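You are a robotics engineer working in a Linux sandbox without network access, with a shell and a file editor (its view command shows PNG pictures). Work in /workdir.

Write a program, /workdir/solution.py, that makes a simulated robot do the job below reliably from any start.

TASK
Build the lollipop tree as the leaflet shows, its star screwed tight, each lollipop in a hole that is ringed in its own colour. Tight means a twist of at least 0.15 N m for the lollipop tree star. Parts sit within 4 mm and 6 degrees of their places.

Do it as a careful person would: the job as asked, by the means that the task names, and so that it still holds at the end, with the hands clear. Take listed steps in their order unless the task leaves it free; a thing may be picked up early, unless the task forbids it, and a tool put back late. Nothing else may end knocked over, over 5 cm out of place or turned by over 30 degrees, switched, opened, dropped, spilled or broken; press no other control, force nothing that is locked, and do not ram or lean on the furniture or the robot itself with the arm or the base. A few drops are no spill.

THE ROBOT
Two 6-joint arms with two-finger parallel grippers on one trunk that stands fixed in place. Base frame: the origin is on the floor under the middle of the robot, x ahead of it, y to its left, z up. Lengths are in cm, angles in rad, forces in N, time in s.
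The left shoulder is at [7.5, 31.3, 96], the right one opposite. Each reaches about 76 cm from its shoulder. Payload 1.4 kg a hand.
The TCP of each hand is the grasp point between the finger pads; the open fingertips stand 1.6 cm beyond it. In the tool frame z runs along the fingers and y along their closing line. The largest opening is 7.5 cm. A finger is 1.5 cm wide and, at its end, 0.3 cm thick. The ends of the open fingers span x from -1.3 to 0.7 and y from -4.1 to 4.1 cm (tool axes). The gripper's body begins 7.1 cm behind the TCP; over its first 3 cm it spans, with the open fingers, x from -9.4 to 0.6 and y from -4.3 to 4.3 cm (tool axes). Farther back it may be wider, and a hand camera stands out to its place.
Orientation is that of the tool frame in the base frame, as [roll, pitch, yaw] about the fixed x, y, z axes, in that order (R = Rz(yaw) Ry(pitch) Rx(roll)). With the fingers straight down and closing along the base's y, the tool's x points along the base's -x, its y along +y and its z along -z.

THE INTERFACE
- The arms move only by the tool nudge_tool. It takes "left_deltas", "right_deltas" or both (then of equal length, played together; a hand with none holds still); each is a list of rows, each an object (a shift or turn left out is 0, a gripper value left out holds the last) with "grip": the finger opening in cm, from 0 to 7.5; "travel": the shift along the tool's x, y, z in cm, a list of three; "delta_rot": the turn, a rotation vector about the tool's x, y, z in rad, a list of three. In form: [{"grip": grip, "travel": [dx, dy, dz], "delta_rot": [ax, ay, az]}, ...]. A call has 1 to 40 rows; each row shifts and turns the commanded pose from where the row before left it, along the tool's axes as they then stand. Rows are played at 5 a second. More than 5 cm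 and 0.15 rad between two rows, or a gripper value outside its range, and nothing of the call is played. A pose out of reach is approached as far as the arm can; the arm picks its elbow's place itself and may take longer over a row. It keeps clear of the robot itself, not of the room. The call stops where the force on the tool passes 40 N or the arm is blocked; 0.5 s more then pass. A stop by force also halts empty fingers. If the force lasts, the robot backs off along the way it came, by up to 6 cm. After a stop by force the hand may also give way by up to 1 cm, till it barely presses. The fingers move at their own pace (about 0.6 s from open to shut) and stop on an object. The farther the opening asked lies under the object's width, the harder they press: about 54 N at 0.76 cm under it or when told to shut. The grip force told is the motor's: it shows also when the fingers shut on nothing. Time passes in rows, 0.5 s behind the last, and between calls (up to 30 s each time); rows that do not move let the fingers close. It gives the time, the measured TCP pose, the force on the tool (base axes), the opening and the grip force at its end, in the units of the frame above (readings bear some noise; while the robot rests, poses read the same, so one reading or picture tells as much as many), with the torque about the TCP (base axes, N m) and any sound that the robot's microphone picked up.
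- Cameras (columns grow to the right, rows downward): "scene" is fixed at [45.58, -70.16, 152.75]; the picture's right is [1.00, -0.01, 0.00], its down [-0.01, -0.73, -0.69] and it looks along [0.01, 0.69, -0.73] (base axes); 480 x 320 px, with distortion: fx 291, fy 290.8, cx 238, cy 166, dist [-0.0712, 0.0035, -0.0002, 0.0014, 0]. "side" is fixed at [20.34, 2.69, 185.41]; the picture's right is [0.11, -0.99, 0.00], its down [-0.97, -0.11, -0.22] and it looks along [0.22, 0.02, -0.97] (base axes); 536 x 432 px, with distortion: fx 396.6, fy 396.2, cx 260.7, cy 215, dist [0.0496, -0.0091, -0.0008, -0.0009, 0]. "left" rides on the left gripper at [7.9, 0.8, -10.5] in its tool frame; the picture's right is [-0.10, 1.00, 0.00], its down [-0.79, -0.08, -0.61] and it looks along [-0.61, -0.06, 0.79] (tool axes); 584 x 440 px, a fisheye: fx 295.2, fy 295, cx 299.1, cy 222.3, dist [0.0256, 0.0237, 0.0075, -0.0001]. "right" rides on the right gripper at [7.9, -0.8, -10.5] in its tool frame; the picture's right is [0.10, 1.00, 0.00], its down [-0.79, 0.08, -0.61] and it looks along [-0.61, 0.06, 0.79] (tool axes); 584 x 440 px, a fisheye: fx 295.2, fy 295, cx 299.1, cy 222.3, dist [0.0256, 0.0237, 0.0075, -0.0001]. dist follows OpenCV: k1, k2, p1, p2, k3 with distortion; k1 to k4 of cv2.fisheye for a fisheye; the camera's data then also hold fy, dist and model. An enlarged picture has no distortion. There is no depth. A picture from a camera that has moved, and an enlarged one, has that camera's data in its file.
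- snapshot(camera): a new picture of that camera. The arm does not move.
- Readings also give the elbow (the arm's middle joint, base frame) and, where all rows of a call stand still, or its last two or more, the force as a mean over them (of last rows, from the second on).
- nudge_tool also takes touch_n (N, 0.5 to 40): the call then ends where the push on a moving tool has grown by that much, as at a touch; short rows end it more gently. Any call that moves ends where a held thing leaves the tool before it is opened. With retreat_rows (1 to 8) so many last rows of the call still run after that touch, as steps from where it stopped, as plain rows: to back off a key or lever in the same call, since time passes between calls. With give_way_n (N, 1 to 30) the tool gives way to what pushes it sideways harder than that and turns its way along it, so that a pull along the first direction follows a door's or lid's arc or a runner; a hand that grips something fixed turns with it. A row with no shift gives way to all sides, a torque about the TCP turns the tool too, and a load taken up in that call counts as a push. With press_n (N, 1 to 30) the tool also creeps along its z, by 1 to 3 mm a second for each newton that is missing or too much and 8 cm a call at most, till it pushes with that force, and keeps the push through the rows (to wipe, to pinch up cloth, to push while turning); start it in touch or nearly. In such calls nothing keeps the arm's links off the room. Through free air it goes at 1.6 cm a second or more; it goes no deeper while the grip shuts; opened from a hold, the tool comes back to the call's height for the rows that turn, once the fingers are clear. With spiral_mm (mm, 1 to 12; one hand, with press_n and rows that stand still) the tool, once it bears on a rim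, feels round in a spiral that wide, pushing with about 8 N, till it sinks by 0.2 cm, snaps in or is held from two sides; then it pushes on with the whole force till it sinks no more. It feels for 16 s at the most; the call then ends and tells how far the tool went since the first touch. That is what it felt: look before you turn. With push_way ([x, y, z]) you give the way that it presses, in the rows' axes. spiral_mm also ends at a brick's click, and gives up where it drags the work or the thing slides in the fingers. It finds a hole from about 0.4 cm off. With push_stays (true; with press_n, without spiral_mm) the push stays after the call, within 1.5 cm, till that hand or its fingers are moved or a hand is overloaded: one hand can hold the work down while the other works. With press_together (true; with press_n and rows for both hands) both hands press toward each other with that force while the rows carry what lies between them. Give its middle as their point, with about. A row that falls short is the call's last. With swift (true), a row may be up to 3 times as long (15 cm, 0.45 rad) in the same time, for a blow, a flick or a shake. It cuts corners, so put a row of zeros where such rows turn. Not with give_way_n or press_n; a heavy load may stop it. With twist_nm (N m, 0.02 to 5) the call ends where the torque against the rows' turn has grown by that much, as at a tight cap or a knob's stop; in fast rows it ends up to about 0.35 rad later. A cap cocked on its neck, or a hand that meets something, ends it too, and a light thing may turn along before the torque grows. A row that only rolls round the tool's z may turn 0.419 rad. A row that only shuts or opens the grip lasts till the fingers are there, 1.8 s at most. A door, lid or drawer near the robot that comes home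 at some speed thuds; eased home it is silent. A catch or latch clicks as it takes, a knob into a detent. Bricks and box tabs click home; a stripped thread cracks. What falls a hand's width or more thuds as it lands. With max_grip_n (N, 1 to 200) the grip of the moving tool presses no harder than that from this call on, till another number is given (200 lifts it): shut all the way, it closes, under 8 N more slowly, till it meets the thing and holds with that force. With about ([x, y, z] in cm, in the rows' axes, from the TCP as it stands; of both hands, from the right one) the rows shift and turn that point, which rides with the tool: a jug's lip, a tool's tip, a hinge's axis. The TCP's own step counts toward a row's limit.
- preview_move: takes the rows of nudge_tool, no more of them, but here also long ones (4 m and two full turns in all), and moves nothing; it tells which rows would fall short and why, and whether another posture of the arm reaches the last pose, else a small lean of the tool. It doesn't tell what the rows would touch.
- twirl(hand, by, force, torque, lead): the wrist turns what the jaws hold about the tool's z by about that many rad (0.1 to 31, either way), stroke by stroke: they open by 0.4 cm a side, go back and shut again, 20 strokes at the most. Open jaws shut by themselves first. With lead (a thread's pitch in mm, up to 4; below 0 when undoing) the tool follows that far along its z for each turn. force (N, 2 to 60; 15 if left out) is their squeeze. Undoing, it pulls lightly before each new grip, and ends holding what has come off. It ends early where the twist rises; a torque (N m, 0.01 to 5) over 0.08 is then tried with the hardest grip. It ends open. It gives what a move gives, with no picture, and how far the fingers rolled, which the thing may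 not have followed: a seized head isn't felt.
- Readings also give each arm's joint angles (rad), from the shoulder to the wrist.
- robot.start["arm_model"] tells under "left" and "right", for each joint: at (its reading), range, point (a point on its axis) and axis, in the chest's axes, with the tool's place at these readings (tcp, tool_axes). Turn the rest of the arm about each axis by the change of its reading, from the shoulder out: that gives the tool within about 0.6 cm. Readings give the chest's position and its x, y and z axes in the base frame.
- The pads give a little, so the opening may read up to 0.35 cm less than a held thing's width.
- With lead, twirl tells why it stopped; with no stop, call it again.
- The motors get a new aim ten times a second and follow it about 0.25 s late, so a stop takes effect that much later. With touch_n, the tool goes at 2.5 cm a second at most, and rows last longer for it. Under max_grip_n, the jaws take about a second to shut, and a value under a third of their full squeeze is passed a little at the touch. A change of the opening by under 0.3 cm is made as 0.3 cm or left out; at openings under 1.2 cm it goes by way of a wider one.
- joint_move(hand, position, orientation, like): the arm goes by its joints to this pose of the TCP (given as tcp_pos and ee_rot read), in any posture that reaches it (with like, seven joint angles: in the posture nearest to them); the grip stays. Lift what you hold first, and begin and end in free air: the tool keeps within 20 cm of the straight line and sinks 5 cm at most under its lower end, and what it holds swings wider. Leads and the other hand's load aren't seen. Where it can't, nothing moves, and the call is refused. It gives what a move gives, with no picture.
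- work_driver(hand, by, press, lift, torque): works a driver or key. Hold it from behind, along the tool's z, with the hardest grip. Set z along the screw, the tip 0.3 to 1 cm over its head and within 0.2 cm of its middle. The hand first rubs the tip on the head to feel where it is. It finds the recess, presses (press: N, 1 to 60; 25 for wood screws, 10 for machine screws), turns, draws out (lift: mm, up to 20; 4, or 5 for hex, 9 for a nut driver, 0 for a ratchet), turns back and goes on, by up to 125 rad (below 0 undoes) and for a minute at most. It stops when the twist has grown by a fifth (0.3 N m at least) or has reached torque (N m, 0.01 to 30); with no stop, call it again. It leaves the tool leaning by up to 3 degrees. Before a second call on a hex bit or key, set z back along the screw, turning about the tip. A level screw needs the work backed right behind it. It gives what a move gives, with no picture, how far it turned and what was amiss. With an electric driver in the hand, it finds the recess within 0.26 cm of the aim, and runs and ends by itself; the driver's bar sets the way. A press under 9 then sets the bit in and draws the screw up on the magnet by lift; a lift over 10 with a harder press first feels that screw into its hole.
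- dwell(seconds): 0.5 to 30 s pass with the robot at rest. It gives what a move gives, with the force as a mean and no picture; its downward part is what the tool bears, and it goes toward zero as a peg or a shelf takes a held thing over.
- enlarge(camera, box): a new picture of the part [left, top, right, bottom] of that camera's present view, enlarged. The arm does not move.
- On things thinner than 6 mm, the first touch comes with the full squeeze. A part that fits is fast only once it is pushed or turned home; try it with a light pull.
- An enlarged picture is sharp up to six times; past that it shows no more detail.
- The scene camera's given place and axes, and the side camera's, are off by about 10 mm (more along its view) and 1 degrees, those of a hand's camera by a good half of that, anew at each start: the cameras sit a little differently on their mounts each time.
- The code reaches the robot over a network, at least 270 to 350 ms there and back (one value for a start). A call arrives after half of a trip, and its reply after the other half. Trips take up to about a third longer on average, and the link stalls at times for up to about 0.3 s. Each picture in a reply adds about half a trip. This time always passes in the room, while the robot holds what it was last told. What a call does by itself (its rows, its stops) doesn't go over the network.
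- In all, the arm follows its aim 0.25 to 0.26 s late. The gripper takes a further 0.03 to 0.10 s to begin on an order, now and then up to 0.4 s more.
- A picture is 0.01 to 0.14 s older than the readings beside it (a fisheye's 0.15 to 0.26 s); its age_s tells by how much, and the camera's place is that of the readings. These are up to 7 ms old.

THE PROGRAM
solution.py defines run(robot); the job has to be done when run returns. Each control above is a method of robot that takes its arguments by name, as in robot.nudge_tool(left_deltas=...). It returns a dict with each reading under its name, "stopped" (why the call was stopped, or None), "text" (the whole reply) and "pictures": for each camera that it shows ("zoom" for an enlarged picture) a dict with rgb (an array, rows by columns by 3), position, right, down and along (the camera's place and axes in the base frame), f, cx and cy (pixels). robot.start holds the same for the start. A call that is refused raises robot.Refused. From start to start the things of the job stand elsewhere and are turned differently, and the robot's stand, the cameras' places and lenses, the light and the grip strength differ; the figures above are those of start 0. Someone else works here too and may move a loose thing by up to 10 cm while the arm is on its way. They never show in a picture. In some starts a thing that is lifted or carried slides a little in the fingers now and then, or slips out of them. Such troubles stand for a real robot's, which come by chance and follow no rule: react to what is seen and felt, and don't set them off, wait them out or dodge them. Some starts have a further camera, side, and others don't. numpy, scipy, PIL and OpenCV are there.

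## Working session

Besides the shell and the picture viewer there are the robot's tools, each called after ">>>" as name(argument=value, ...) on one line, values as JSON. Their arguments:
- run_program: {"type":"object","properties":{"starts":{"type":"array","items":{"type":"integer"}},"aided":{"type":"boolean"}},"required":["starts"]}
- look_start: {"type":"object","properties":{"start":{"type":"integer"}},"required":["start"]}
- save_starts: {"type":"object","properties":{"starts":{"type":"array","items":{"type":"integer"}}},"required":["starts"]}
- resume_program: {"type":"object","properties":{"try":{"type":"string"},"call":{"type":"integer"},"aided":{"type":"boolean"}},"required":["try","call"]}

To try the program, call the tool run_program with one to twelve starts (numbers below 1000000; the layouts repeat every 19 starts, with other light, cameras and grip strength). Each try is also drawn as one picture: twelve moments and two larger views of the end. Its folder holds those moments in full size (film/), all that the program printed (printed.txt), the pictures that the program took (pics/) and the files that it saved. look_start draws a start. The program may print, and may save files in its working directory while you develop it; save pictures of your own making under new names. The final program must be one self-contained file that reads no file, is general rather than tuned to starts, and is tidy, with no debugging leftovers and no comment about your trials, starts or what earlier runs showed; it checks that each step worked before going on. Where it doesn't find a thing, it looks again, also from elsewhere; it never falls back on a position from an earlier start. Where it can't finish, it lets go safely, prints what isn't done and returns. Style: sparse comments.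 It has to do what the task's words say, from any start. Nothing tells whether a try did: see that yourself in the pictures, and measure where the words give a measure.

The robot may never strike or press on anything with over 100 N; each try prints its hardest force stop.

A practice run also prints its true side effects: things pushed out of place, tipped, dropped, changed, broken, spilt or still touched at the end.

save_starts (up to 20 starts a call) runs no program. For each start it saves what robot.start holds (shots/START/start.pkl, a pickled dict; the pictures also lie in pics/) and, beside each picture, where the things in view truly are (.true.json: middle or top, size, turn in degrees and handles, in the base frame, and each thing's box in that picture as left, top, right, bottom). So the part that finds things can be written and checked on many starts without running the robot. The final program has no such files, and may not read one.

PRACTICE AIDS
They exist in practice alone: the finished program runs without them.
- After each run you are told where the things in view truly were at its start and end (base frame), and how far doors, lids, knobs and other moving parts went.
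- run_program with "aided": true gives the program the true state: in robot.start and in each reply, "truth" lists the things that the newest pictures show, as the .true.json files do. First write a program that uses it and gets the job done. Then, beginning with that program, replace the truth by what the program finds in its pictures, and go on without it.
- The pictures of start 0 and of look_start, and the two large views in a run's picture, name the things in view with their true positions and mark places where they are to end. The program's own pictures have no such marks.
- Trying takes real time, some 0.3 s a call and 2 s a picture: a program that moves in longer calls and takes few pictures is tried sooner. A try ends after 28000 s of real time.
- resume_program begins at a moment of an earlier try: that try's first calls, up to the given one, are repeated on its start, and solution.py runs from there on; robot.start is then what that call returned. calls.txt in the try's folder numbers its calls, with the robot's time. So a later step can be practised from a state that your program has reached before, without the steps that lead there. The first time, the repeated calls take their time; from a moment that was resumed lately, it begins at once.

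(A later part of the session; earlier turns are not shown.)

```bash
cd /workdir && ls -la . dev && cat build.sh && wc -l dev/*.py
```

```text
.:
total 7052
drwxr-xr-x  8 agent agent    4096 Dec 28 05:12 .
drwxr-xr-x 22 root  root     4096 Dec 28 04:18 ..
-rw-r--r--  1 agent agent 1515930 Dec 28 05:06 a.png
-rw-r--r--  1 agent agent 1216954 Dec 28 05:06 b.png
-rwxr-xr-x  1 agent agent     170 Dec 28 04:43 build.sh
drwxr-xr-x  2 agent agent    4096 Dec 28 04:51 cal
drwxr-xr-x  2 agent agent    4096 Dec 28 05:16 dev
-rw-r--r--  1 agent agent     833 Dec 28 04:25 kin.py
-rw-r--r--  1 agent agent   54624 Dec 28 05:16 lib.py
-rw-r--r--  1 agent agent 2071791 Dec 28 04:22 m0.png
-rw-r--r--  1 agent agent 2122524 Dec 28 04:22 m1.png
-rw-r--r--  1 agent agent     643 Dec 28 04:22 mont.py
-rw-r--r--  1 agent agent     325 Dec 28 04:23 mt.py
drwxr-xr-x  2 agent agent    4096 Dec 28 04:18 pics
-rw-r--r--  1 agent agent  105001 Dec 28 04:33 res.pkl
drwxr-xr-x 33 agent agent    4096 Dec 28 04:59 runs
drwxr-xr-x 20 agent agent    4096 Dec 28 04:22 shots
-rw-r--r--  1 agent agent   54675 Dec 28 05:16 solution.py
drwxr-xr-x  3 agent agent    4096 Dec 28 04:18 start0
-rw-r--r--  1 agent agent    1148 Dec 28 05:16 t.py
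-rw-r--r--  1 agent agent    2552 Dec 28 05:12 tl.py

dev:
total 112
drwxr-xr-x 2 agent agent  4096 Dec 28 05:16 .
drwxr-xr-x 8 agent agent  4096 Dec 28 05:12 ..
-rw-r--r-- 1 agent agent  1572 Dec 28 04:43 dbg.py
-rw-r--r-- 1 agent agent  1808 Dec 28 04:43 e1.py
-rw-r--r-- 1 agent agent  2303 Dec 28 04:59 e2.py
-rw-r--r-- 1 agent agent    51 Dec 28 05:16 e3.py
-rw-r--r-- 1 agent agent  7954 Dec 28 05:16 p1.py
-rw-r--r-- 1 agent agent  5161 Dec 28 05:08 p2.py
-rw-r--r-- 1 agent agent  2490 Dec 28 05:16 p2a.py
-rw-r--r-- 1 agent agent  5564 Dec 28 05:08 p2b.py
-rw-r--r-- 1 agent agent 12473 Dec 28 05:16 p2c.py
-rw-r--r-- 1 agent agent  5056 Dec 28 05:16 p3.py
-rw-r--r-- 1 agent agent  9113 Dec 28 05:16 p4.py
-rw-r--r-- 1 agent agent  5241 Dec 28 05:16 p5.py
-rw-r--r-- 1 agent agent  4322 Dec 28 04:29 x0.py
-rw-r--r-- 1 agent agent  5183 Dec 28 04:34 x1.py
#!/bin/bash
# build.sh [extra files] -> solution.py (debug build) and lib.py
cd /workdir; cat dev/p1.py dev/dbg.py dev/p[2-9]*.py > lib.py; cat lib.py "$@" > solution.py
   38 dev/dbg.py
   33 dev/e1.py
   34 dev/e2.py
    2 dev/e3.py
  231 dev/p1.py
   95 dev/p2.py
   50 dev/p2a.py
  106 dev/p2b.py
  241 dev/p2c.py
  103 dev/p3.py
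  187 dev/p4.py
  109 dev/p5.py
   87 dev/x0.py
  103 dev/x1.py
 1419 total
```

```bash
cd /workdir && cat dev/p1.py dev/dbg.py dev/p2.py
```

```text
"""Builds the lollipop tree with two arms, guided by the hand cameras. Lengths are in cm."""
import itertools

import cv2
import numpy as np
from scipy import ndimage
from scipy.optimize import least_squares
from scipy.spatial.distance import cdist
from scipy.spatial.transform import Rotation

PI = np.pi
X, Y, Z = np.eye(3)


class Trouble(Exception):
    """A step did not work."""


# ---------------------------------------------------------------- geometry

def norm(v):
    return np.linalg.norm(v, axis=-1)


def unit(v):
    return np.asarray(v, float) / (norm(v)[..., None] + 1e-12)


def pose(p=(0, 0, 0), R=np.eye(3)):
    p = np.asarray(p, float)
    T = np.zeros(np.broadcast_shapes(p.shape[:-1], R.shape[:-2]) + (4, 4))
    T[..., :3, :3], T[..., :3, 3], T[..., 3, 3] = R, p, 1
    return T


def turn(axis, angle=1.0):
    v = np.asarray(angle, float)[..., None] * axis
    return pose(R=Rotation.from_rotvec(v.reshape(-1, 3)).as_matrix().reshape(v.shape[:-1] + (3, 3)))


def rotvec(T):
    return Rotation.from_matrix(T[..., :3, :3]).as_rotvec()


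def twist(x):
    return pose(x[..., :3]) @ turn(x[..., 3:6])


def inv(T):
    R = np.swapaxes(T[..., :3, :3], -1, -2)
    return pose(-(R @ T[..., :3, 3:])[..., 0], R)


def at(T):
    return T[..., :3, 3]


def axis(T, k=2):
    return T[..., :3, k]


def carry(T, points):
    return np.asarray(points, float) @ np.swapaxes(T[..., :3, :3], -1, -2) + at(T)[..., None, :]


def frame(p, z, x=(0.9, 0.31, 0.17)):
    z = unit(z)
    y = unit(np.cross(z, x))
    return pose(p, np.stack(np.broadcast_arrays(np.cross(y, z), y, z), -1))


def angle(a, b):
    return np.arccos(np.clip(np.sum(unit(a) * unit(b), -1), -1, 1))


def wrap(a, period=2 * PI):
    return (a + period / 2) % period - period / 2


def grid(*values):
    return [g.ravel() for g in np.meshgrid(*values, indexing='ij')]


def circle(n, radius=1.0, z=0.0, start=0.0):
    a = start + np.arange(n) * 2 * PI / n
    return np.c_[radius * np.cos(a), radius * np.sin(a), np.full(n, z)]


def tube(radius, z0, z1, n=32):
    return np.r_[circle(n, radius, z0), circle(n, radius, z1)]


def brick(xs, ys, zs):
    return np.array(list(itertools.product(xs, ys, zs)), float)


def beads(a, b, r0, r1, n):
    """A row of n spheres (x, y, z, radius) from a to b."""
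    return np.linspace([*a, r0], [*b, r1], n)


def spheres(T, local):
    moved = carry(T, local[:, :3])
    return np.concatenate([moved, np.broadcast_to(local[:, 3:], moved.shape[:-1] + (1,))], -1)


def directions(n):
    k = np.arange(n) + 0.5
    z = 1 - 2 * k / n
    return np.c_[np.sqrt(1 - z * z) * np.cos(2.39996 * k), np.sqrt(1 - z * z) * np.sin(2.39996 * k), z]


# ---------------------------------------------------------------- kinematics

UPPER, FORE, WRIST, HAND = 26.4, (24.5, 0, 6.0), 7.4, (4.4, 0, 16.63)
LOW = np.array([-2.0, -1.53, 0.04, -1.535, -1.535, -2.059])
HIGH = np.array([2.0, 2.05, 3.05, 1.535, 1.535, 2.059])
FINGER = np.vstack([beads((low + r, r, z), (0.65 - r, r, z), r, r, n) for z, low, r, n in (
    (1.45, -0.75, 0.17, 4), (1.0, -1.15, 0.21, 4), (0.5, -1.55, 0.25, 4), (-0.1, -2.05, 0.31, 4),
    (-0.9, -2.7, 0.46, 4), (-1.9, -3.6, 0.7, 3), (-3.1, -4.9, 1.0, 3), (-4.6, -8.6, 1.4, 4))])
PALM = np.vstack([beads((-7.9, y, -7), (-0.9, y, -7), 1.85, 1.85, 4) for y in (-3.5, -1.2, 1.2, 3.5)]
                 + [beads((-4.4, 0, -10.5), (-4.4, 0, -16.6), 3.7, 3.9, 3), beads((0.5, 0, -11.6), (5.5, 0, -11.6), 1.2, 1.2, 3)])


def hand(width):
    """Spheres that fill the gripper at an opening."""
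    finger = FINGER + [0, width / 2, 0, 0]
    return np.vstack([finger, finger * [1, -1, 1, 1], PALM])


def links(q):
    """Frames of upper arm, forearm, wrist, wrist yoke and tool, seen from the shoulder."""
    q = np.moveaxis(q, -1, 0)
    upper = turn(Z, q[0]) @ pose(2 * X) @ turn(Y, q[1])
    fore = upper @ pose(UPPER * Z) @ turn(Y, q[2] - PI / 2)
    wrist = fore @ pose(FORE) @ turn(Y, q[3])
    yoke = wrist @ pose(WRIST * X) @ turn(Z, q[4]) @ turn(Y, PI / 2)
    return upper, fore, wrist, yoke, yoke @ turn(Z, q[5]) @ pose(HAND)


def solve(T):
    """Joint angles for tool poses seen from the shoulder; nan out of reach."""
    w = at(T @ pose(-np.array(HAND)))
    q0 = np.arctan2(w[..., 1], w[..., 0])
    Q = turn(Z, -q0) @ T
    z = axis(Q)
    q4, pitch = np.arcsin(np.clip(z[..., 1], -1, 1)), np.arctan2(-z[..., 2], z[..., 0])
    M = inv(turn(Y, pitch) @ turn(Z, q4) @ turn(Y, PI / 2)) @ Q
    r, h = norm(w[..., :2]) - 2 - WRIST * np.cos(pitch), w[..., 2] + WRIST * np.sin(pitch)
    d = np.hypot(r, h)
    c = (UPPER ** 2 + d ** 2 - np.dot(FORE, FORE)) / (2 * UPPER * d)
    q1 = np.arctan2(r, h) - np.arccos(np.where(np.abs(c) < 1, c, np.nan))
    slope = np.arctan2(UPPER * np.cos(q1) - h, r - UPPER * np.sin(q1)) + np.arctan2(FORE[2], FORE[0])
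    return np.stack([q0, q1, slope - q1 + PI / 2, pitch - slope, q4, np.arctan2(M[..., 1, 0], M[..., 0, 0])], -1)


def leeway(q):
    return np.nan_to_num(np.minimum(q - LOW, HIGH - q), nan=-1).min(-1)


# ---------------------------------------------------------------- pictures

def camera_pose(picture):
    R = np.array([picture['right'], picture['down'], picture['along']], float).T
    return pose(picture['position'], Rotation.from_matrix(R).as_matrix())


class View:
    """A hand camera's picture with the joint angles it was taken at."""

    def __init__(self, arm, picture):
        self.arm, self.width, self.rgb = arm, arm.width, picture['rgb']
        self.f = np.array([picture['f'], picture.get('fy', picture['f'])])
        self.c = np.array([picture['cx'], picture['cy']])
        self.k = picture['dist'] if picture.get('model') == 'fisheye' else None
        self.q = arm.read_joints(camera_pose(picture) @ inv(arm.mount))
        self.cache, self.others = {}, np.zeros((0, 4))
        self.place()

    def place(self):
        self.tool = self.arm.fk(self.q)
        self.T = self.tool @ self.arm.eye

    def bend(self, t):
        return t * np.polyval([*self.k[::-1], 1], t * t)

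    def pixel(self, c):
        if self.k is None:
            return c[..., :2] / np.maximum(c[..., 2:], 1e-3) * self.f + self.c
        r = norm(c[..., :2]) + 1e-9
        return c[..., :2] * (self.bend(np.arctan2(r, c[..., 2])) / r)[..., None] * self.f + self.c

    def project(self, points):
        return self.pixel((np.asarray(points, float) - at(self.T)) @ self.T[:3, :3])

    def sight(self, px):
        xy = (np.asarray(px, float) - self.c) / self.f
        if self.k is None:
            return unit(np.concatenate([xy, np.ones_like(xy[..., :1])], -1))
        table = np.linspace(0, 1.6, 800)
        t = np.interp(norm(xy), self.bend(table), table)[..., None]
        return np.concatenate([unit(xy) * np.sin(t), np.cos(t)], -1)

    def ray(self, px):
        return self.sight(px) @ self.T[:3, :3].T

    def on_level(self, px, z):
        d = self.ray(px)
        return at(self.T) + d * ((z - self.T[2, 3]) / np.minimum(d[..., 2:], -1e-3))

    def sample(self, image, px, outside=0.0):
        px = np.asarray(px, np.float32)
        flat = px.reshape(-1, 2)
        padded = np.resize(flat, (len(flat) // 1024 + 1, 1024, 2))
        out = cv2.remap(image, padded, None, cv2.INTER_LINEAR, borderValue=(outside,) * 4)
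        return out.reshape((-1,) + image.shape[2:])[:len(flat)].reshape(px.shape[:-1] + image.shape[2:])

    def kept(self, key, make):
        if key not in self.cache:
            self.cache[key] = np.asarray(make(), np.float32)
        return self.cache[key]

    @property
    def smooth(self):
        return self.kept('smooth', lambda: cv2.GaussianBlur(self.rgb.astype(np.float32), (0, 0), 0.7) + 2)

    @property
    def tone(self):
        """Red-blue and green-magenta log chroma and log brightness, relative to the base's white."""
        mix = np.array([[1, 0, -1], [-0.5, 1, -0.5], [1 / 3, 1 / 3, 1 / 3]]).T
        return self.kept('tone', lambda: np.log(self.smooth / self.arm.white) @ mix)
import pickle, time, os, io, types
np.set_printoptions(precision=2, suppress=True, linewidth=170)
CALLS = [0]
OFF = os.environ.get('OFF')
def LOG(*a):
    a = [round(float(x), 2) if isinstance(x, (float, np.floating)) else x for x in a]
    if OFF: print(*a)
    else:
        with open('log.txt', 'a') as f: print(CALLS[0], *a, file=f)
_G = globals()
class _P(pickle.Pickler):
    def persistent_id(self, o):
        if type(o).__name__ in ('Robot', 'Spy'): return 'robot'
        if isinstance(o, type) and _G.get(o.__name__) is o and o.__module__ == __name__: return 'class:' + o.__name__
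        if isinstance(o, dict) and 'smooth' in o: return 'cache'
class _U(pickle.Unpickler):
    robot = None
    def persistent_load(self, k):
        return self.robot if k == 'robot' else {} if k == 'cache' else _G[k[6:]]
def SAVE(name, obj):
    if OFF: return
    with open(name + '.pkl', 'wb') as f: _P(f).dump(obj)
def LOAD(path, robot=None):
    u = _U(open(path, 'rb')); u.robot = robot
    return u.load()
class Spy:
    def __init__(self, robot):
        self.r = robot; self.start = robot.start; self.Refused = robot.Refused; self.truth = robot.start.get('truth'); self.clock = 0
    def __getattr__(self, name):
        def call(**kw):
            CALLS[0] += 1
            r = getattr(self.r, name)(**kw)
            if r.get('truth'): self.truth = r['truth']
            self.clock = r.get('clock', self.clock); self.last = r
            for k in r:
                if 'sound' in k or 'heard' in k: LOG('   SOUND', k, r[k])
            return r
        return call


# ---------------------------------------------------------------- the base's rings, and calibration on them

RING_INK = {'red': (0.84, 0.34, 0.32), 'orange': (0.98, 0.57, 0.33), 'green': (0.39, 0.69, 0.40),
            'blue': (0.34, 0.53, 0.85), 'purple': (0.53, 0.40, 0.70), 'pink': (0.95, 0.52, 0.66)}
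BASE_HOLES = circle(10, 8.8)


def blobs(mask, least):
    count, labels, stats, _ = cv2.connectedComponentsWithStats(mask.astype(np.uint8))
    for k in range(1, count):
        x, y, w, h, area = stats[k]
        if area >= least and x > 1 and y > 1 and x + w < mask.shape[1] - 1 and y + h < mask.shape[0] - 1:
            window = np.s_[y - 2:y + h + 2, x - 2:x + w + 2]
            yield window, labels[window] == k


def ring_marks(view, size):
    """Centre, colour name and surrounding white of coloured rings that are at most size pixels wide."""
    paper = cv2.morphologyEx(view.smooth, cv2.MORPH_CLOSE, np.ones((int(size) | 1,) * 2, np.uint8))
    ratio = view.smooth / cv2.blur(paper, (5, 5))
    ink = np.ptp(ratio, axis=-1)
    marks = []
    for window, blob in blobs(ink > 0.15, 12):
        strength = np.percentile(ink[window][blob], 85)
        colour = np.median(ratio[window][blob & (ink[window] > 0.8 * strength)], axis=0)
        white = np.median(paper[window][blob], axis=0)
        disc = np.zeros(blob.shape, np.uint8)
        cv2.fillConvexPoly(disc, cv2.convexHull(np.argwhere(blob)[:, ::-1]), 1)
        weight = np.maximum(np.clip(ink[window] / strength, 0, 1) * ndimage.binary_dilation(disc), ndimage.binary_erosion(disc, iterations=2))
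        hue = {name: angle(np.log(colour) - np.log(colour).mean(), np.log(c) - np.log(c).mean()) for name, c in RING_INK.items()}
        if strength > 0.2 and colour.max() > 0.5 and white.min() > 0.62 * white.max() and blob.sum() > 0.5 * disc.sum():
            marks.append((np.array(ndimage.center_of_mass(weight))[::-1] + [window[1].start, window[0].start], hue, white))
    return marks


def spot_base(view):
    """The base's pose as this view has it, with the pixels and colours of the rings it shows, or None."""
    marks = [m for m in ring_marks(view, 31) if view.ray(m[0])[2] < -0.25]
    if len(marks) < 7:
        return None
    px = np.array([m[0] for m in marks])
    floor = (view.on_level(px, view.T[2, 3] - 1) - at(view.T)) @ [1, 1j, 0]
    model = BASE_HOLES @ [1, 1j, 0]
    i, j = np.nonzero(~np.eye(len(px), dtype=bool))
    scale = (floor[j] - floor[i]) / (model[3] - model[0])
    gap = np.abs((floor[i, None] + scale[:, None] * (model - model[0]))[..., None] - floor) / (np.abs(scale)[:, None, None] + 1e-9)
    best = np.argmax(np.maximum(1.5 - gap.min(2), 0).sum(1) * (np.abs(scale) > 1 / 60) * (np.abs(scale) < 1 / 10))
    middle = (floor[i[best]] - scale[best] * model[0]) / np.abs(scale[best])
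    T = pose(at(view.T) + [middle.real, middle.imag, -1 / np.abs(scale[best])]) @ turn(Z, np.angle(scale[best]))
    match, seen = gap[best].argmin(1), gap[best].min(1) < 1.5
    for limit in (3, 1.2, 0.9):
        if seen.sum() < 7:
            return None
        miss = lambda x: (view.project(carry(T @ twist(x), BASE_HOLES[seen])) - px[match[seen]]).ravel()
        T = T @ twist(least_squares(miss, np.zeros(6), loss='soft_l1', f_scale=0.3).x)
        gap = norm(view.project(carry(T, BASE_HOLES))[:, None] - px)
        match, seen = gap.argmin(1), gap.min(1) < limit
    if seen.sum() < 7 or axis(T)[2] < 0.95:
        return None
    return T, {k: marks[match[k]] for k in np.flatnonzero(seen)}


def calibrate(arms, views):
    """Fits joint offsets, camera mounts and the base's pose to the rings seen. Gives that pose and the rings' colours."""
    spots = [(v, s) for v in views for s in [spot_base(v)] if s]
    middle = np.median([at(T) for _, (T, _) in spots], axis=0)
    yaws = np.array([np.arctan2(T[1, 0], T[0, 0]) for _, (T, _) in spots])
    yaw = np.angle(np.exp(10j * yaws).sum()) / 10
    sights, hues = [], [[] for _ in BASE_HOLES]
    for (view, (_, marks)), own in zip(spots, yaws):
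        holes = (np.array(list(marks)) + round((own - yaw) * 5 / PI)) % 10
        sights.append((view, holes, np.array([m[0] for m in marks.values()])))
        for hole, mark in zip(holes, marks.values()):
            hues[hole].append(list(mark[1].values())[:5])
    prior = np.r_[[0.03] * 6, [0.7] * 3, [0.01] * 3, [0.25] * 3]

    def miss(x):
        for k, arm in enumerate(arms):
            arm.error = x[4 + 15 * k:19 + 15 * k] * prior
        out = []
        for view, holes, px in sights:
            view.place()
            out.append((view.project(carry(pose(x[:3]) @ turn(Z, x[3]), BASE_HOLES[holes])) - px).ravel())
        return np.concatenate(out + [x[4:]])

    x = least_squares(miss, np.r_[middle, yaw, np.zeros(15 * len(arms))]).x
    LOG('calibration', len(spots), np.sqrt(np.mean(miss(x)[:-15 * len(arms)] ** 2)), x[:4])  #D
    miss(x)
    for arm in arms:
        arm.white = np.median([m[2] for v, (_, marks) in spots if v.arm is arm for m in marks.values()], axis=0)
    for view in views:
        view.place()
    return pose(x[:3]) @ turn(Z, x[3]), [list(RING_INK)[np.argmin(np.median(h, axis=0))] for h in hues]
```

```bash
cd /workdir && cat dev/p2a.py dev/p2b.py dev/p2c.py
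```

```text
# ---------------------------------------------------------------- colours

TONES = {'red': (1.05, -0.4, -1.0), 'orange': (1.2, 0.04, -0.55), 'green': (-0.03, 0.63, -0.8), 'blue': (-1.06, 0.03, -0.65),
         'purple': (-0.3, -0.46, -0.75), 'pink': (0.27, -0.39, -0.3), 'teal': (-0.84, 0.41, -0.65), 'yellow': (1.27, 0.48, -0.4),
         'wood': (0.6, 0.12, -0.5), 'table': (0.4, 0.08, -0.35), 'white': (0.001, 0, -0.1), 'mat': (-0.16, 0.02, -0.65),
         'steel': (0.02, 0, -0.7), 'dark': (0.001, 0, -1.7), 'brown': (1.4, 0.3, -1.4)}


def unlike(tone, colour):
    """How far tones are from a colour, in steps of its usual spread."""
    u, v, light = TONES[colour]
    full = np.hypot(u, v)
    along, across = (tone[..., 0] * u + tone[..., 1] * v) / full, (tone[..., 1] * u - tone[..., 0] * v) / full
    return np.sqrt(((along - full) / (0.08 + 0.17 * full)) ** 2 + (across / (0.06 + 0.06 * full)) ** 2 + ((tone[..., 2] - light) / 0.4) ** 2)


COLOURS = list(TONES)
SHADES = np.stack(np.meshgrid(np.arange(-2, 2.5, 0.03), np.arange(-1.2, 1.2, 0.03), np.arange(-3, 0.8, 0.1), indexing='ij'), -1)
ODDITY = np.stack([unlike(SHADES.astype(np.float32), name) for name in COLOURS])
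PALETTE = np.where(ODDITY.min(0) < 3.5, ODDITY.argmin(0), len(COLOURS)).astype(np.uint8)


def colours(view):
    """For each pixel the number of its colour."""
    def nearest():
        index = np.rint((view.tone - SHADES[0, 0, 0]) / (SHADES[1, 1, 1] - SHADES[0, 0, 0])).astype(int)
        return PALETTE[tuple(np.moveaxis(index.clip(0, np.array(PALETTE.shape) - 1), -1, 0))]

    return view.kept('colours', nearest)


def painted(view, colour):
    return view.kept(colour, lambda: colours(view) == COLOURS.index(colour))


def unhidden(view):
    """1 where no hand is in the way."""
    def mask():
        image = np.ones(view.rgb.shape[:2], np.uint8)
        hands = np.r_[spheres(view.tool, hand(view.width)), view.others]
        hands = hands[norm(hands[:, :3] - at(view.T)) > hands[:, 3] + 2.5]
        hands = hands[(hands[:, :3] - at(view.T)) @ axis(view.T) > 1]
        for px, radius in zip(view.project(hands[:, :3]), view.f[0] * (1.1 * hands[:, 3] + 0.3) / norm(hands[:, :3] - at(view.T))):
            cv2.circle(image, tuple(px.astype(int).tolist()), int(radius), 0, -1)
        dark = (view.tone[..., 2] < -1.0) & (norm(view.tone[..., :2]) < 0.3)
        return cv2.erode(((image > 0) | ~dark).astype(np.uint8), np.ones((3, 3), np.uint8))

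    return view.kept('unhidden', mask)


# ---------------------------------------------------------------- the parts' shapes

def plate(corners, half):
    return np.array([[x, y, z] for x, z in corners for y in (-half, half)])


def square(side, z0, z1):
    return brick([-side / 2, side / 2], [-side / 2, side / 2], [z0, z1])


def star_pieces(middle=3.26, reach=2.28, notch=1.08, half=0.56):
    rim = [(r * np.sin(k * PI / 5), middle + r * np.cos(k * PI / 5)) for k in range(10) for r in [notch if k % 2 else reach]]
    return [plate([rim[k - 1], rim[k], rim[k + 1], (0, middle)], half) for k in range(0, 10, 2)]


BALL, STICK, NECK, TIP = 1.3, 0.225, 2.1, 7.45
PEG, SQUARE, BODY, SHAFT, ROD = 1.6, 1.38, 7.75, 10.75, 14.35
DISC, HUB, BEAD = 1.85, 3.05, 2.6
GLOBE = np.vstack([circle(20, np.cos(a), np.sin(a), a) for a in np.linspace(-1.45, 1.45, 13)])
SHAPES = {
    'lollipop': [(None, 1.29 * GLOBE), ('', tube(0.38, -NECK, -1.2, 12)), ('white', tube(STICK, -TIP, -NECK, 12))],
    'trunk': [('wood', square(SQUARE, -PEG, 0)), ('wood', tube(1.5, 0, BODY)), ('wood', square(SQUARE, BODY, SHAFT)),
              ('steel', tube(0.3, SHAFT, ROD, 12))],
    'tier': [('white', tube(6, 0, DISC, 64)), ('white', tube(1.65, DISC, HUB))],
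    'bead': [('teal', tube(1.4, 0, BEAD))],
    'star': [('yellow', tube(1.4, 0, 1.5))] + [('yellow', p) for p in star_pieces()],
}


def silhouette(view, pieces, T):
    """Points on a shape's outline in its own frame, the outward direction there in the picture, and their pieces."""
    M = inv(frame(at(view.T), at(T) - at(view.T))) @ T
    flatten = lambda points: (lambda c: c[:, :2] / c[:, 2:] * M[2, 3])(carry(M, points))
    loops = []
    for _, points in pieces:
        order = cv2.convexHull(flatten(points).astype(np.float32), returnPoints=False)[:, 0]
        loops.append(points[np.r_[order, order[0]]])
    rims = [flatten(loop) for loop in loops]
    found = []
    for k, (loop, rim) in enumerate(zip(loops, rims)):
        way = np.r_[0, np.cumsum(norm(np.diff(rim, axis=0)))]
        marks = np.arange(0.05, way[-1] - 0.05, max(0.15, way[-1] / 100))
        here, ahead = (np.stack([np.interp(s, way, c) for c in loop.T], 1) for s in (marks, marks + 0.01))
        free = np.full(len(here), pieces[k][0] != '')
        for other in rims[:k] + rims[k + 1:]:
            out = unit(np.diff(other, axis=0)) @ [[0, -1], [1, 0]]
            free &= ((flatten(here)[:, None] - other[:-1]) * out).sum(-1).max(1) > 0.06
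        found.append((here[free], ahead[free], np.full(free.sum(), k)))
    here, ahead, piece = map(np.concatenate, zip(*found))
    return here, unit(view.project(carry(T, ahead)) - view.project(carry(T, here))) @ [[0, -1], [1, 0]], piece


def edges(view, pieces, T, reach):
    """For each outline point that can be seen, the nearest fitting edge within reach cm and how sure it is."""
    points, normal, piece = silhouette(view, pieces, T)
    px = view.project(carry(T, points))
    scale = view.f[0] / norm(carry(T, points) - at(view.T))
    half = int(np.clip(2 * reach * np.median(scale), 4, 80))
    steps = np.arange(-half - 4, half + 5) / 2
    line = px[:, None] + normal[:, None] * steps[:, None]
    rgb, tone = view.sample(view.smooth, line, 1.0), view.sample(view.tone, line, -9.0)
    odd = np.zeros(tone.shape[:2])
    for k in set(piece):
        odd[piece == k] = unlike(tone[piece == k], pieces[k][0])
    slope = norm(rgb[:, 6:-2] - rgb[:, 2:-6]) / (norm(rgb).mean(1, keepdims=True) + 40)
    inner, outer = odd[:, :-8], odd[:, 8:]
    dark = view.sample(unhidden(view), line) < 0.5
    peak = slope >= ndimage.maximum_filter1d(slope, 3, axis=1)
    peak[:, [0, -1]] = False
    fits = peak * np.tanh(slope / 0.12) * np.exp(-(inner / 3) ** 4) * np.clip(0.35 + (outer - inner) / 2, 0, 1) * ~dark[:, 8:]
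    row, best = np.arange(len(px)), np.argmax(fits * np.exp(-0.5 * (steps[4:-4] * 2 / half) ** 2), 1).clip(1, 2 * half - 1)
    a, b, c = (slope[row, best + k] for k in (-1, 0, 1))
    shift = steps[4:-4][best] + np.clip((a - c) / (4 * (a - 2 * b + c) - 1e-9), -0.25, 0.25)
    shown = ~dark[:, half] & ~dark[:, half + 8] | (fits[row, best] > 0.3)
    return [v[shown] for v in (points, normal / scale[:, None], px + normal * shift[:, None], fits[row, best])]


def fit(views, pieces, T, spread, reaches=(0.7, 0.35, 0.15, 0.1)):
    """The pose near T whose outline suits the views, and the share of the outline that lies on edges.

    spread is the doubt about T along and about its own axes."""
    start = T
    x = np.zeros(6 + 2 * len(views))
    sway = np.r_[spread, np.full(2 * len(views), 0.04)]
    for reach in reaches:
        sets = [edges(view, pieces, T, reach) for view in views]
        sure = np.concatenate([s[3] for s in sets])
        if not len(sure):
            return T, 0.0

        def miss(x):
            M = start @ twist(x)
            return np.concatenate([((v.project(carry(M, p)) - px) * n).sum(1) + unit(n) @ x[6 + 2 * k:8 + 2 * k]
                                   for k, (v, (p, n, px, _)) in enumerate(zip(views, sets))])

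        r = miss(x)
        J = np.stack([(miss(x + d) - r) / 1e-4 for d in np.eye(len(x)) * 1e-4], 1)
        step = np.zeros(len(x))
        for width in (reach, reach / 2, reach / 3, reach / 4):
            weight = sure / (1 + ((r + J @ step) / width) ** 2) ** 2 / (0.05 + reach / 3) ** 2
            step = -np.linalg.solve(J.T * weight @ J + np.diag(sway ** -2), J.T * weight @ r + x / sway ** 2)
        x += step
        T = start @ twist(x)
    return T, float(np.sum((sure > 0.25) & (np.abs(r + J @ step) < 0.08)) / (len(sure) + 5))


# ---------------------------------------------------------------- finding the parts

SWEETS = ['red', 'orange', 'green', 'blue', 'purple', 'pink']
TIER_HOLES = circle(4, 4.6, DISC, PI / 4)
PAINT = {'trunk': 'wood', 'tier': 'white', 'bead': 'teal', 'star': 'yellow'}
MIDDLE = {'lollipop': 0, 'trunk': BODY / 2, 'tier': DISC, 'bead': BEAD / 2, 'star': 2.3}


class Thing:
    def __init__(self, kind, T, colour=None):
        self.kind, self.T, self.colour = kind, T, colour or PAINT[kind]
        self.name = f'{colour} {kind}' if colour else kind
        self.pieces = [(self.colour if c is None else c, points) for c, points in SHAPES[kind]]
        self.holder, self.placed = None, False

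    @property
    def middle(self):
        return at(self.T) + MIDDLE[self.kind] * axis(self.T)

    def showing(self, views):
        """The nearest views that show this thing's colour where it is taken to be."""
        def shows(view):
            patch = view.project(carry(frame(self.middle, self.middle - at(view.T)), circle(8, 0.7)))
            return view.sample(woodiness(view) if self.kind == 'trunk' else painted(view, self.colour), patch).mean() > 0.4

        return sorted([v for v in views if norm(at(v.T) - self.middle) < 55 and shows(v)], key=lambda v: norm(at(v.T) - self.middle))[:5]


def woodiness(view):
    def grade():
        u, v = view.tone[..., 0], view.tone[..., 1]
        return np.clip((u - 0.42) / 0.13, 0, 1) * (u < 0.9) * (np.abs(v - 0.2 * u) < 0.09)

    return view.kept('woodiness', grade)


class Census:
    """For each cell of a box of space, the share of the views that show each colour there."""
    STEP = 0.6

    def __init__(self, views, low, high):
        self.low, self.views = np.array(low), views
        axes = [np.arange(a, b, self.STEP, dtype=np.float32) for a, b in zip(low, high)]
        cells = np.stack(grid(*axes), 1)
        counts = np.zeros((len(COLOURS) + 2, len(cells)), np.float32)
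        for view in views:
            near = np.flatnonzero(norm(cells - at(view.T)) < 48)
            px = np.rint(view.project(cells[near]))
            clear = view.sample(unhidden(view), px) > 0.5
            near, px = near[clear], px[clear]
            counts[view.sample(colours(view), px).astype(int), near] += 1
            counts[-1, near] += view.sample(woodiness(view), px)
        self.shares = (counts / np.maximum(counts[:-1].sum(0) + 0.5, 3)).reshape([-1] + [len(a) for a in axes])

    def share(self, colour):
        return self.shares[-1 if colour == 'wood' else COLOURS.index(colour)]

    def peaks(self, colour, least, apart, most):
        level = ndimage.gaussian_filter(self.share(colour), 1.0, mode='constant')
        tops = np.argwhere((level > least) & (level == ndimage.maximum_filter(level, 3)))
        found = []
        for point in tops[np.argsort(-level[tuple(tops.T)])] * self.STEP + self.low:
            if len(found) < most and all(norm(point - p) > apart for p in found):
                found.append(point)
        return found

    def filled(self, colour, points):
        return ndimage.map_coordinates(self.share(colour), np.moveaxis((points - self.low) / self.STEP, -1, 0), order=1).mean(-1)


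def stick_direction(views, colour, ball, ways):
    """Of the given directions from the ball, the one in which the views show a stick."""
    score = np.zeros(len(ways))
    for view in views:
        def ridge():
            blue = np.log(view.smooth[..., 2])
            crest = cv2.morphologyEx(blue, cv2.MORPH_TOPHAT, cv2.getStructuringElement(cv2.MORPH_ELLIPSE, (15, 15)))
            return cv2.GaussianBlur(np.clip(crest / 0.3, 0, 1) * (norm(view.tone[..., :2]) < 0.3), (0, 0), 1.2)

        shaft = view.project(ball + ways[:, None] * np.linspace(NECK + 0.2, TIP - 0.2, 14)[:, None])
        length = np.sin(angle(ways, ball - at(view.T)))
        score += view.sample(view.kept('ridge', ridge), shaft).mean(1) * np.minimum(2 * length, 1)
        score += 0.3 * view.sample(painted(view, colour), view.project(ball + 1.8 * ways)) * (length > 0.75)
    return ways[np.argmax(score)]


def round_spots(view, colour):
    """Where balls of a colour would be that look like the round spots of this view."""
    def search():
        mask = ndimage.binary_fill_holes(cv2.morphologyEx(painted(view, colour), cv2.MORPH_CLOSE, np.ones((3, 3))) > 0)
        depth = cv2.distanceTransform(mask.astype(np.uint8), cv2.DIST_L2, cv2.DIST_MASK_PRECISE)
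        peaks = np.argwhere((depth > 4) & (depth == cv2.dilate(depth, np.ones((11, 11)))))[:, ::-1]
        spots = []
        for px in peaks:
            E = frame(at(view.T), view.ray(px))
            cone = np.linspace(0.5, 1.7, 31) * depth[px[1], px[0]] / view.f[0]
            rays = unit(circle(24)[:, None] * cone[:, None] + Z)
            line = view.project(carry(E, rays))
            inside = view.sample(mask.astype(np.float32), line) > 0.5
            end = inside.argmin(1)
            good = ~inside.all(1) & (end > 0) & (view.sample(unhidden(view), line[np.arange(24), (end + 4).clip(0, 30)]) > 0.5)
            rim, weight = rays[np.arange(24), end], good * 1.0
            for _ in range(6):
                m = np.linalg.lstsq(rim * weight[:, None], weight, rcond=None)[0]
                radius = np.arccos(1 / max(norm(m), 1 + 1e-6))
                off = angle(rim, m) / radius - 1
                weight = good / (1 + (off / 0.05) ** 2)
            centre = carry(E, [unit(m) * BALL / np.sin(radius)])[0]
            if (good & (np.abs(off) < 0.08)).sum() >= 13 and all(angle(centre - at(E), s - at(E)) > radius for s in spots):
                spots.append(centre)
        return carry(inv(view.T), np.reshape(spots, (-1, 3)))

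    return carry(view.T, view.kept('spots ' + colour, search))


def find_balls(views, colour):
    """Centres of balls that at least two views agree on, each with those views."""
    spots = [(v, p) for v in views for p in round_spots(v, colour) if norm(p - at(v.T)) < 60]
    if not spots:
        return []
    centres, eyes = np.array([p for _, p in spots]), np.array([at(v.T) for v, _ in spots])
    rays, far = unit(centres - eyes), norm(centres - eyes)[:, None, None]
    lengthwise = rays[:, :, None] * rays[:, None]
    trust = (np.eye(3) - lengthwise) / (0.1 + 0.004 * far) ** 2 + lengthwise / (0.002 * far ** 2 + 0.02 * far) ** 2
    blend = lambda w: np.linalg.solve(np.tensordot(w, trust, 1), np.tensordot(w, trust @ centres[..., None], 1))[..., 0]
    free, found = np.ones(len(spots), bool), []
    i, j = np.triu_indices(len(spots))
    guesses = blend(np.eye(len(spots))[i] + np.eye(len(spots))[j])
    off = guesses[:, None] - centres
    misfit = np.einsum('gsi,sij,gsj->gs', off, trust, off)
    while True:
        gain = np.maximum(10 - misfit, 0) * free
        members = gain[np.argmax(gain.sum(1))] > 0
        if gain.sum(1).max() < 13:
            return found
        ball = blend(members * 1.0)
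        if np.median(far[members, 0, 0] / norm(ball - eyes[members])) < 1.2:
            found.append((ball, [spots[k][0] for k in np.flatnonzero(members)]))
        free &= ~members


def lollipop_at(views, colour, ball, shown, ways):
    near = [v for v in views if norm(at(v.T) - ball) < 48]
    thing = Thing('lollipop', frame(ball, -stick_direction(near, colour, ball, ways)), colour)
    shown = sorted(shown, key=lambda v: norm(at(v.T) - ball))[:5]
    thing.T, thing.quality = fit(shown, thing.pieces, thing.T, [0.3, 0.3, 0.3, 0.05, 0.05, 1e-3], (0.3, 0.15, 0.1))
    return thing


def best_fit(kind, views, guesses):
    """The thing at the best of the guessed poses after fitting, or None."""
    best = None
    for T in guesses:
        thing = Thing(kind, T)
        shown = thing.showing(views)
        if len(shown) >= 2:
            thing.T, thing.quality = fit(shown, thing.pieces, T, [0.7] * 3 + [0.2] * 3, (0.7, 0.5, 0.3, 0.15, 0.1))
            LOG('      guess', kind, thing.middle, axis(thing.T), thing.quality) if OFF == '2' else 0  #D
            if thing.quality > (best.quality if best else 0.33):
                best = thing
    return best


def find_trunk(census):
    guesses = []
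    core = np.vstack([circle(4, 0.8, z) for z in np.linspace(0.6, BODY - 0.6, 6)] + [[[0, 0, z] for z in (-0.8, 8.5, 9.3, 10.1)]])
    around = np.vstack([circle(4, 2.4, z) for z in (1, 4, 7)] + [circle(4, 1.5, z) for z in (-1.2, 9.2, 10.5)] + [[[0, 0, -2.6], [0, 0, 12]]])
    ways = directions(900)
    for point in census.peaks('wood', 0.4, 4, 12):
        T = np.concatenate([frame(point - s * ways, ways) for s in np.arange(1, BODY - 0.5, 0.6)])
        score = census.filled('wood', carry(T, core)) - 0.7 * census.filled('wood', carry(T, around))
        guesses.append((score.max(), T[np.argmax(score)]))
    best = [T for _, T in sorted(guesses, key=lambda g: -g[0])[:3]]
    flipped = [T @ pose(BODY * Z) @ turn(X, PI) for T in best]
    return best_fit('trunk', census.views, [T @ turn(Z, roll) for T in best + flipped for roll in (0, PI / 4)])


def find_small(census, kind):
    """The bead or the star, in any attitude."""
    thing = Thing(kind, pose())
    core = np.vstack([0.8 * p[::len(p) // 8] + 0.2 * p.mean(0) for _, p in thing.pieces]) - MIDDLE[kind] * Z
    turns = (frame([0, 0, 0], directions(200))[:, None] @ turn(Z, np.arange(9) * PI / 9)).reshape(-1, 4, 4)
    guesses = []
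    for point in census.peaks(thing.colour, 0.3, 4, 3):
        views = Thing(kind, pose(point - MIDDLE[kind] * Z)).showing(census.views)
        score = lambda T: sum(v.sample(painted(v, thing.colour), v.project(carry(T, core))).mean(-1) for v in views) + np.zeros(len(T))
        starts = pose(point + np.r_[[[0, 0, 0]], 0.9 * directions(8)])
        T = (starts[:, None] @ turns).reshape(-1, 4, 4)
        T = T[np.argsort(-score(T))[:40]]
        for size in (0.3, 0.2, 0.15, 0.1):
            tries = T[:, None] @ twist(np.r_[[np.zeros(6)], np.random.default_rng(0).normal(0, size, (40, 6)) * [1, 1, 1, 0.6, 0.6, 0.6]])
            T = tries[np.arange(len(T)), score(tries.reshape(-1, 4, 4)).reshape(len(T), -1).argmax(1)]
        best = T[np.argsort(-score(T))[:3]]
        guesses += list(best @ pose(-MIDDLE[kind] * Z))
        if kind == 'bead':
            guesses += [frame(at(best[0]) - MIDDLE[kind] * way, way) for way in (Z, X, Y, unit(X + Y), unit(X - Y))]
    return best_fit(kind, census.views, guesses)


def fit_rings(views, T, holes, spread, reach=1.0):
    """The pose near T at which the holes suit the rings in the views, and how many rings were matched."""
    sights = []
    for view in views:
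        points = carry(T, holes)
        scale = view.f[0] / norm(points - at(view.T))
        marks = ring_marks(view, min(2.6 * scale.max(), 150))
        if marks:
            sights.append((view, np.array([m[0] for m in marks]), scale))
    start, x, count = T, np.zeros(6), 0
    for limit in (reach, 0.3, 0.15):
        pairs = []
        for view, px, scale in sights:
            gap = norm(view.project(carry(T, holes))[:, None] - px) / scale[:, None]
            seen = gap.min(1) < limit
            pairs.append((view, holes[seen], px[gap.argmin(1)[seen]], scale[seen, None]))
        count = sum(len(p[1]) for p in pairs)
        miss = lambda x: np.concatenate([((v.project(carry(start @ twist(x), h)) - px) / s).ravel() / 0.03 for v, h, px, s in pairs] + [x / spread])
        x = least_squares(miss, x, loss='soft_l1').x
        T = start @ twist(x)
    return T, count


def find_tier(views, level):
    """The tier from its pink rings, which lie near the given height."""
    guesses = []
    for view in views:
        marks = [m[0] for m in ring_marks(view, 37) if min(m[1], key=m[1].get) == 'pink' and view.ray(m[0])[2] < -0.4]
        for a, b, c in itertools.permutations(view.on_level(np.reshape(marks, (-1, 2)), level), 3):
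            if abs(norm(a - c) - 9.2) < 1.3 and norm((a + c) / 2 + np.cross(Z, a - c) / 2 - b) < 1:
                guesses.append(frame((a + c) / 2 - DISC * Z, Z, a - c) @ turn(Z, PI / 4))
    if guesses:
        guesses = np.array(guesses)
        T = guesses[np.argmax((norm(at(guesses)[:, None] - at(guesses)) < 1).sum(1))]
        near = sorted([v for v in views if v.sample(painted(v, 'pink'), v.project(carry(T, TIER_HOLES + 0.7 * X))).sum() > 0.5],
                      key=lambda v: norm(at(v.T) - at(T)))[:5]
        T, count = fit_rings(near, T, TIER_HOLES, [1, 1, 1, 0.15, 0.15, 0.2], 1.5)
        if count >= 6:
            return Thing('tier', T)
    return None
```

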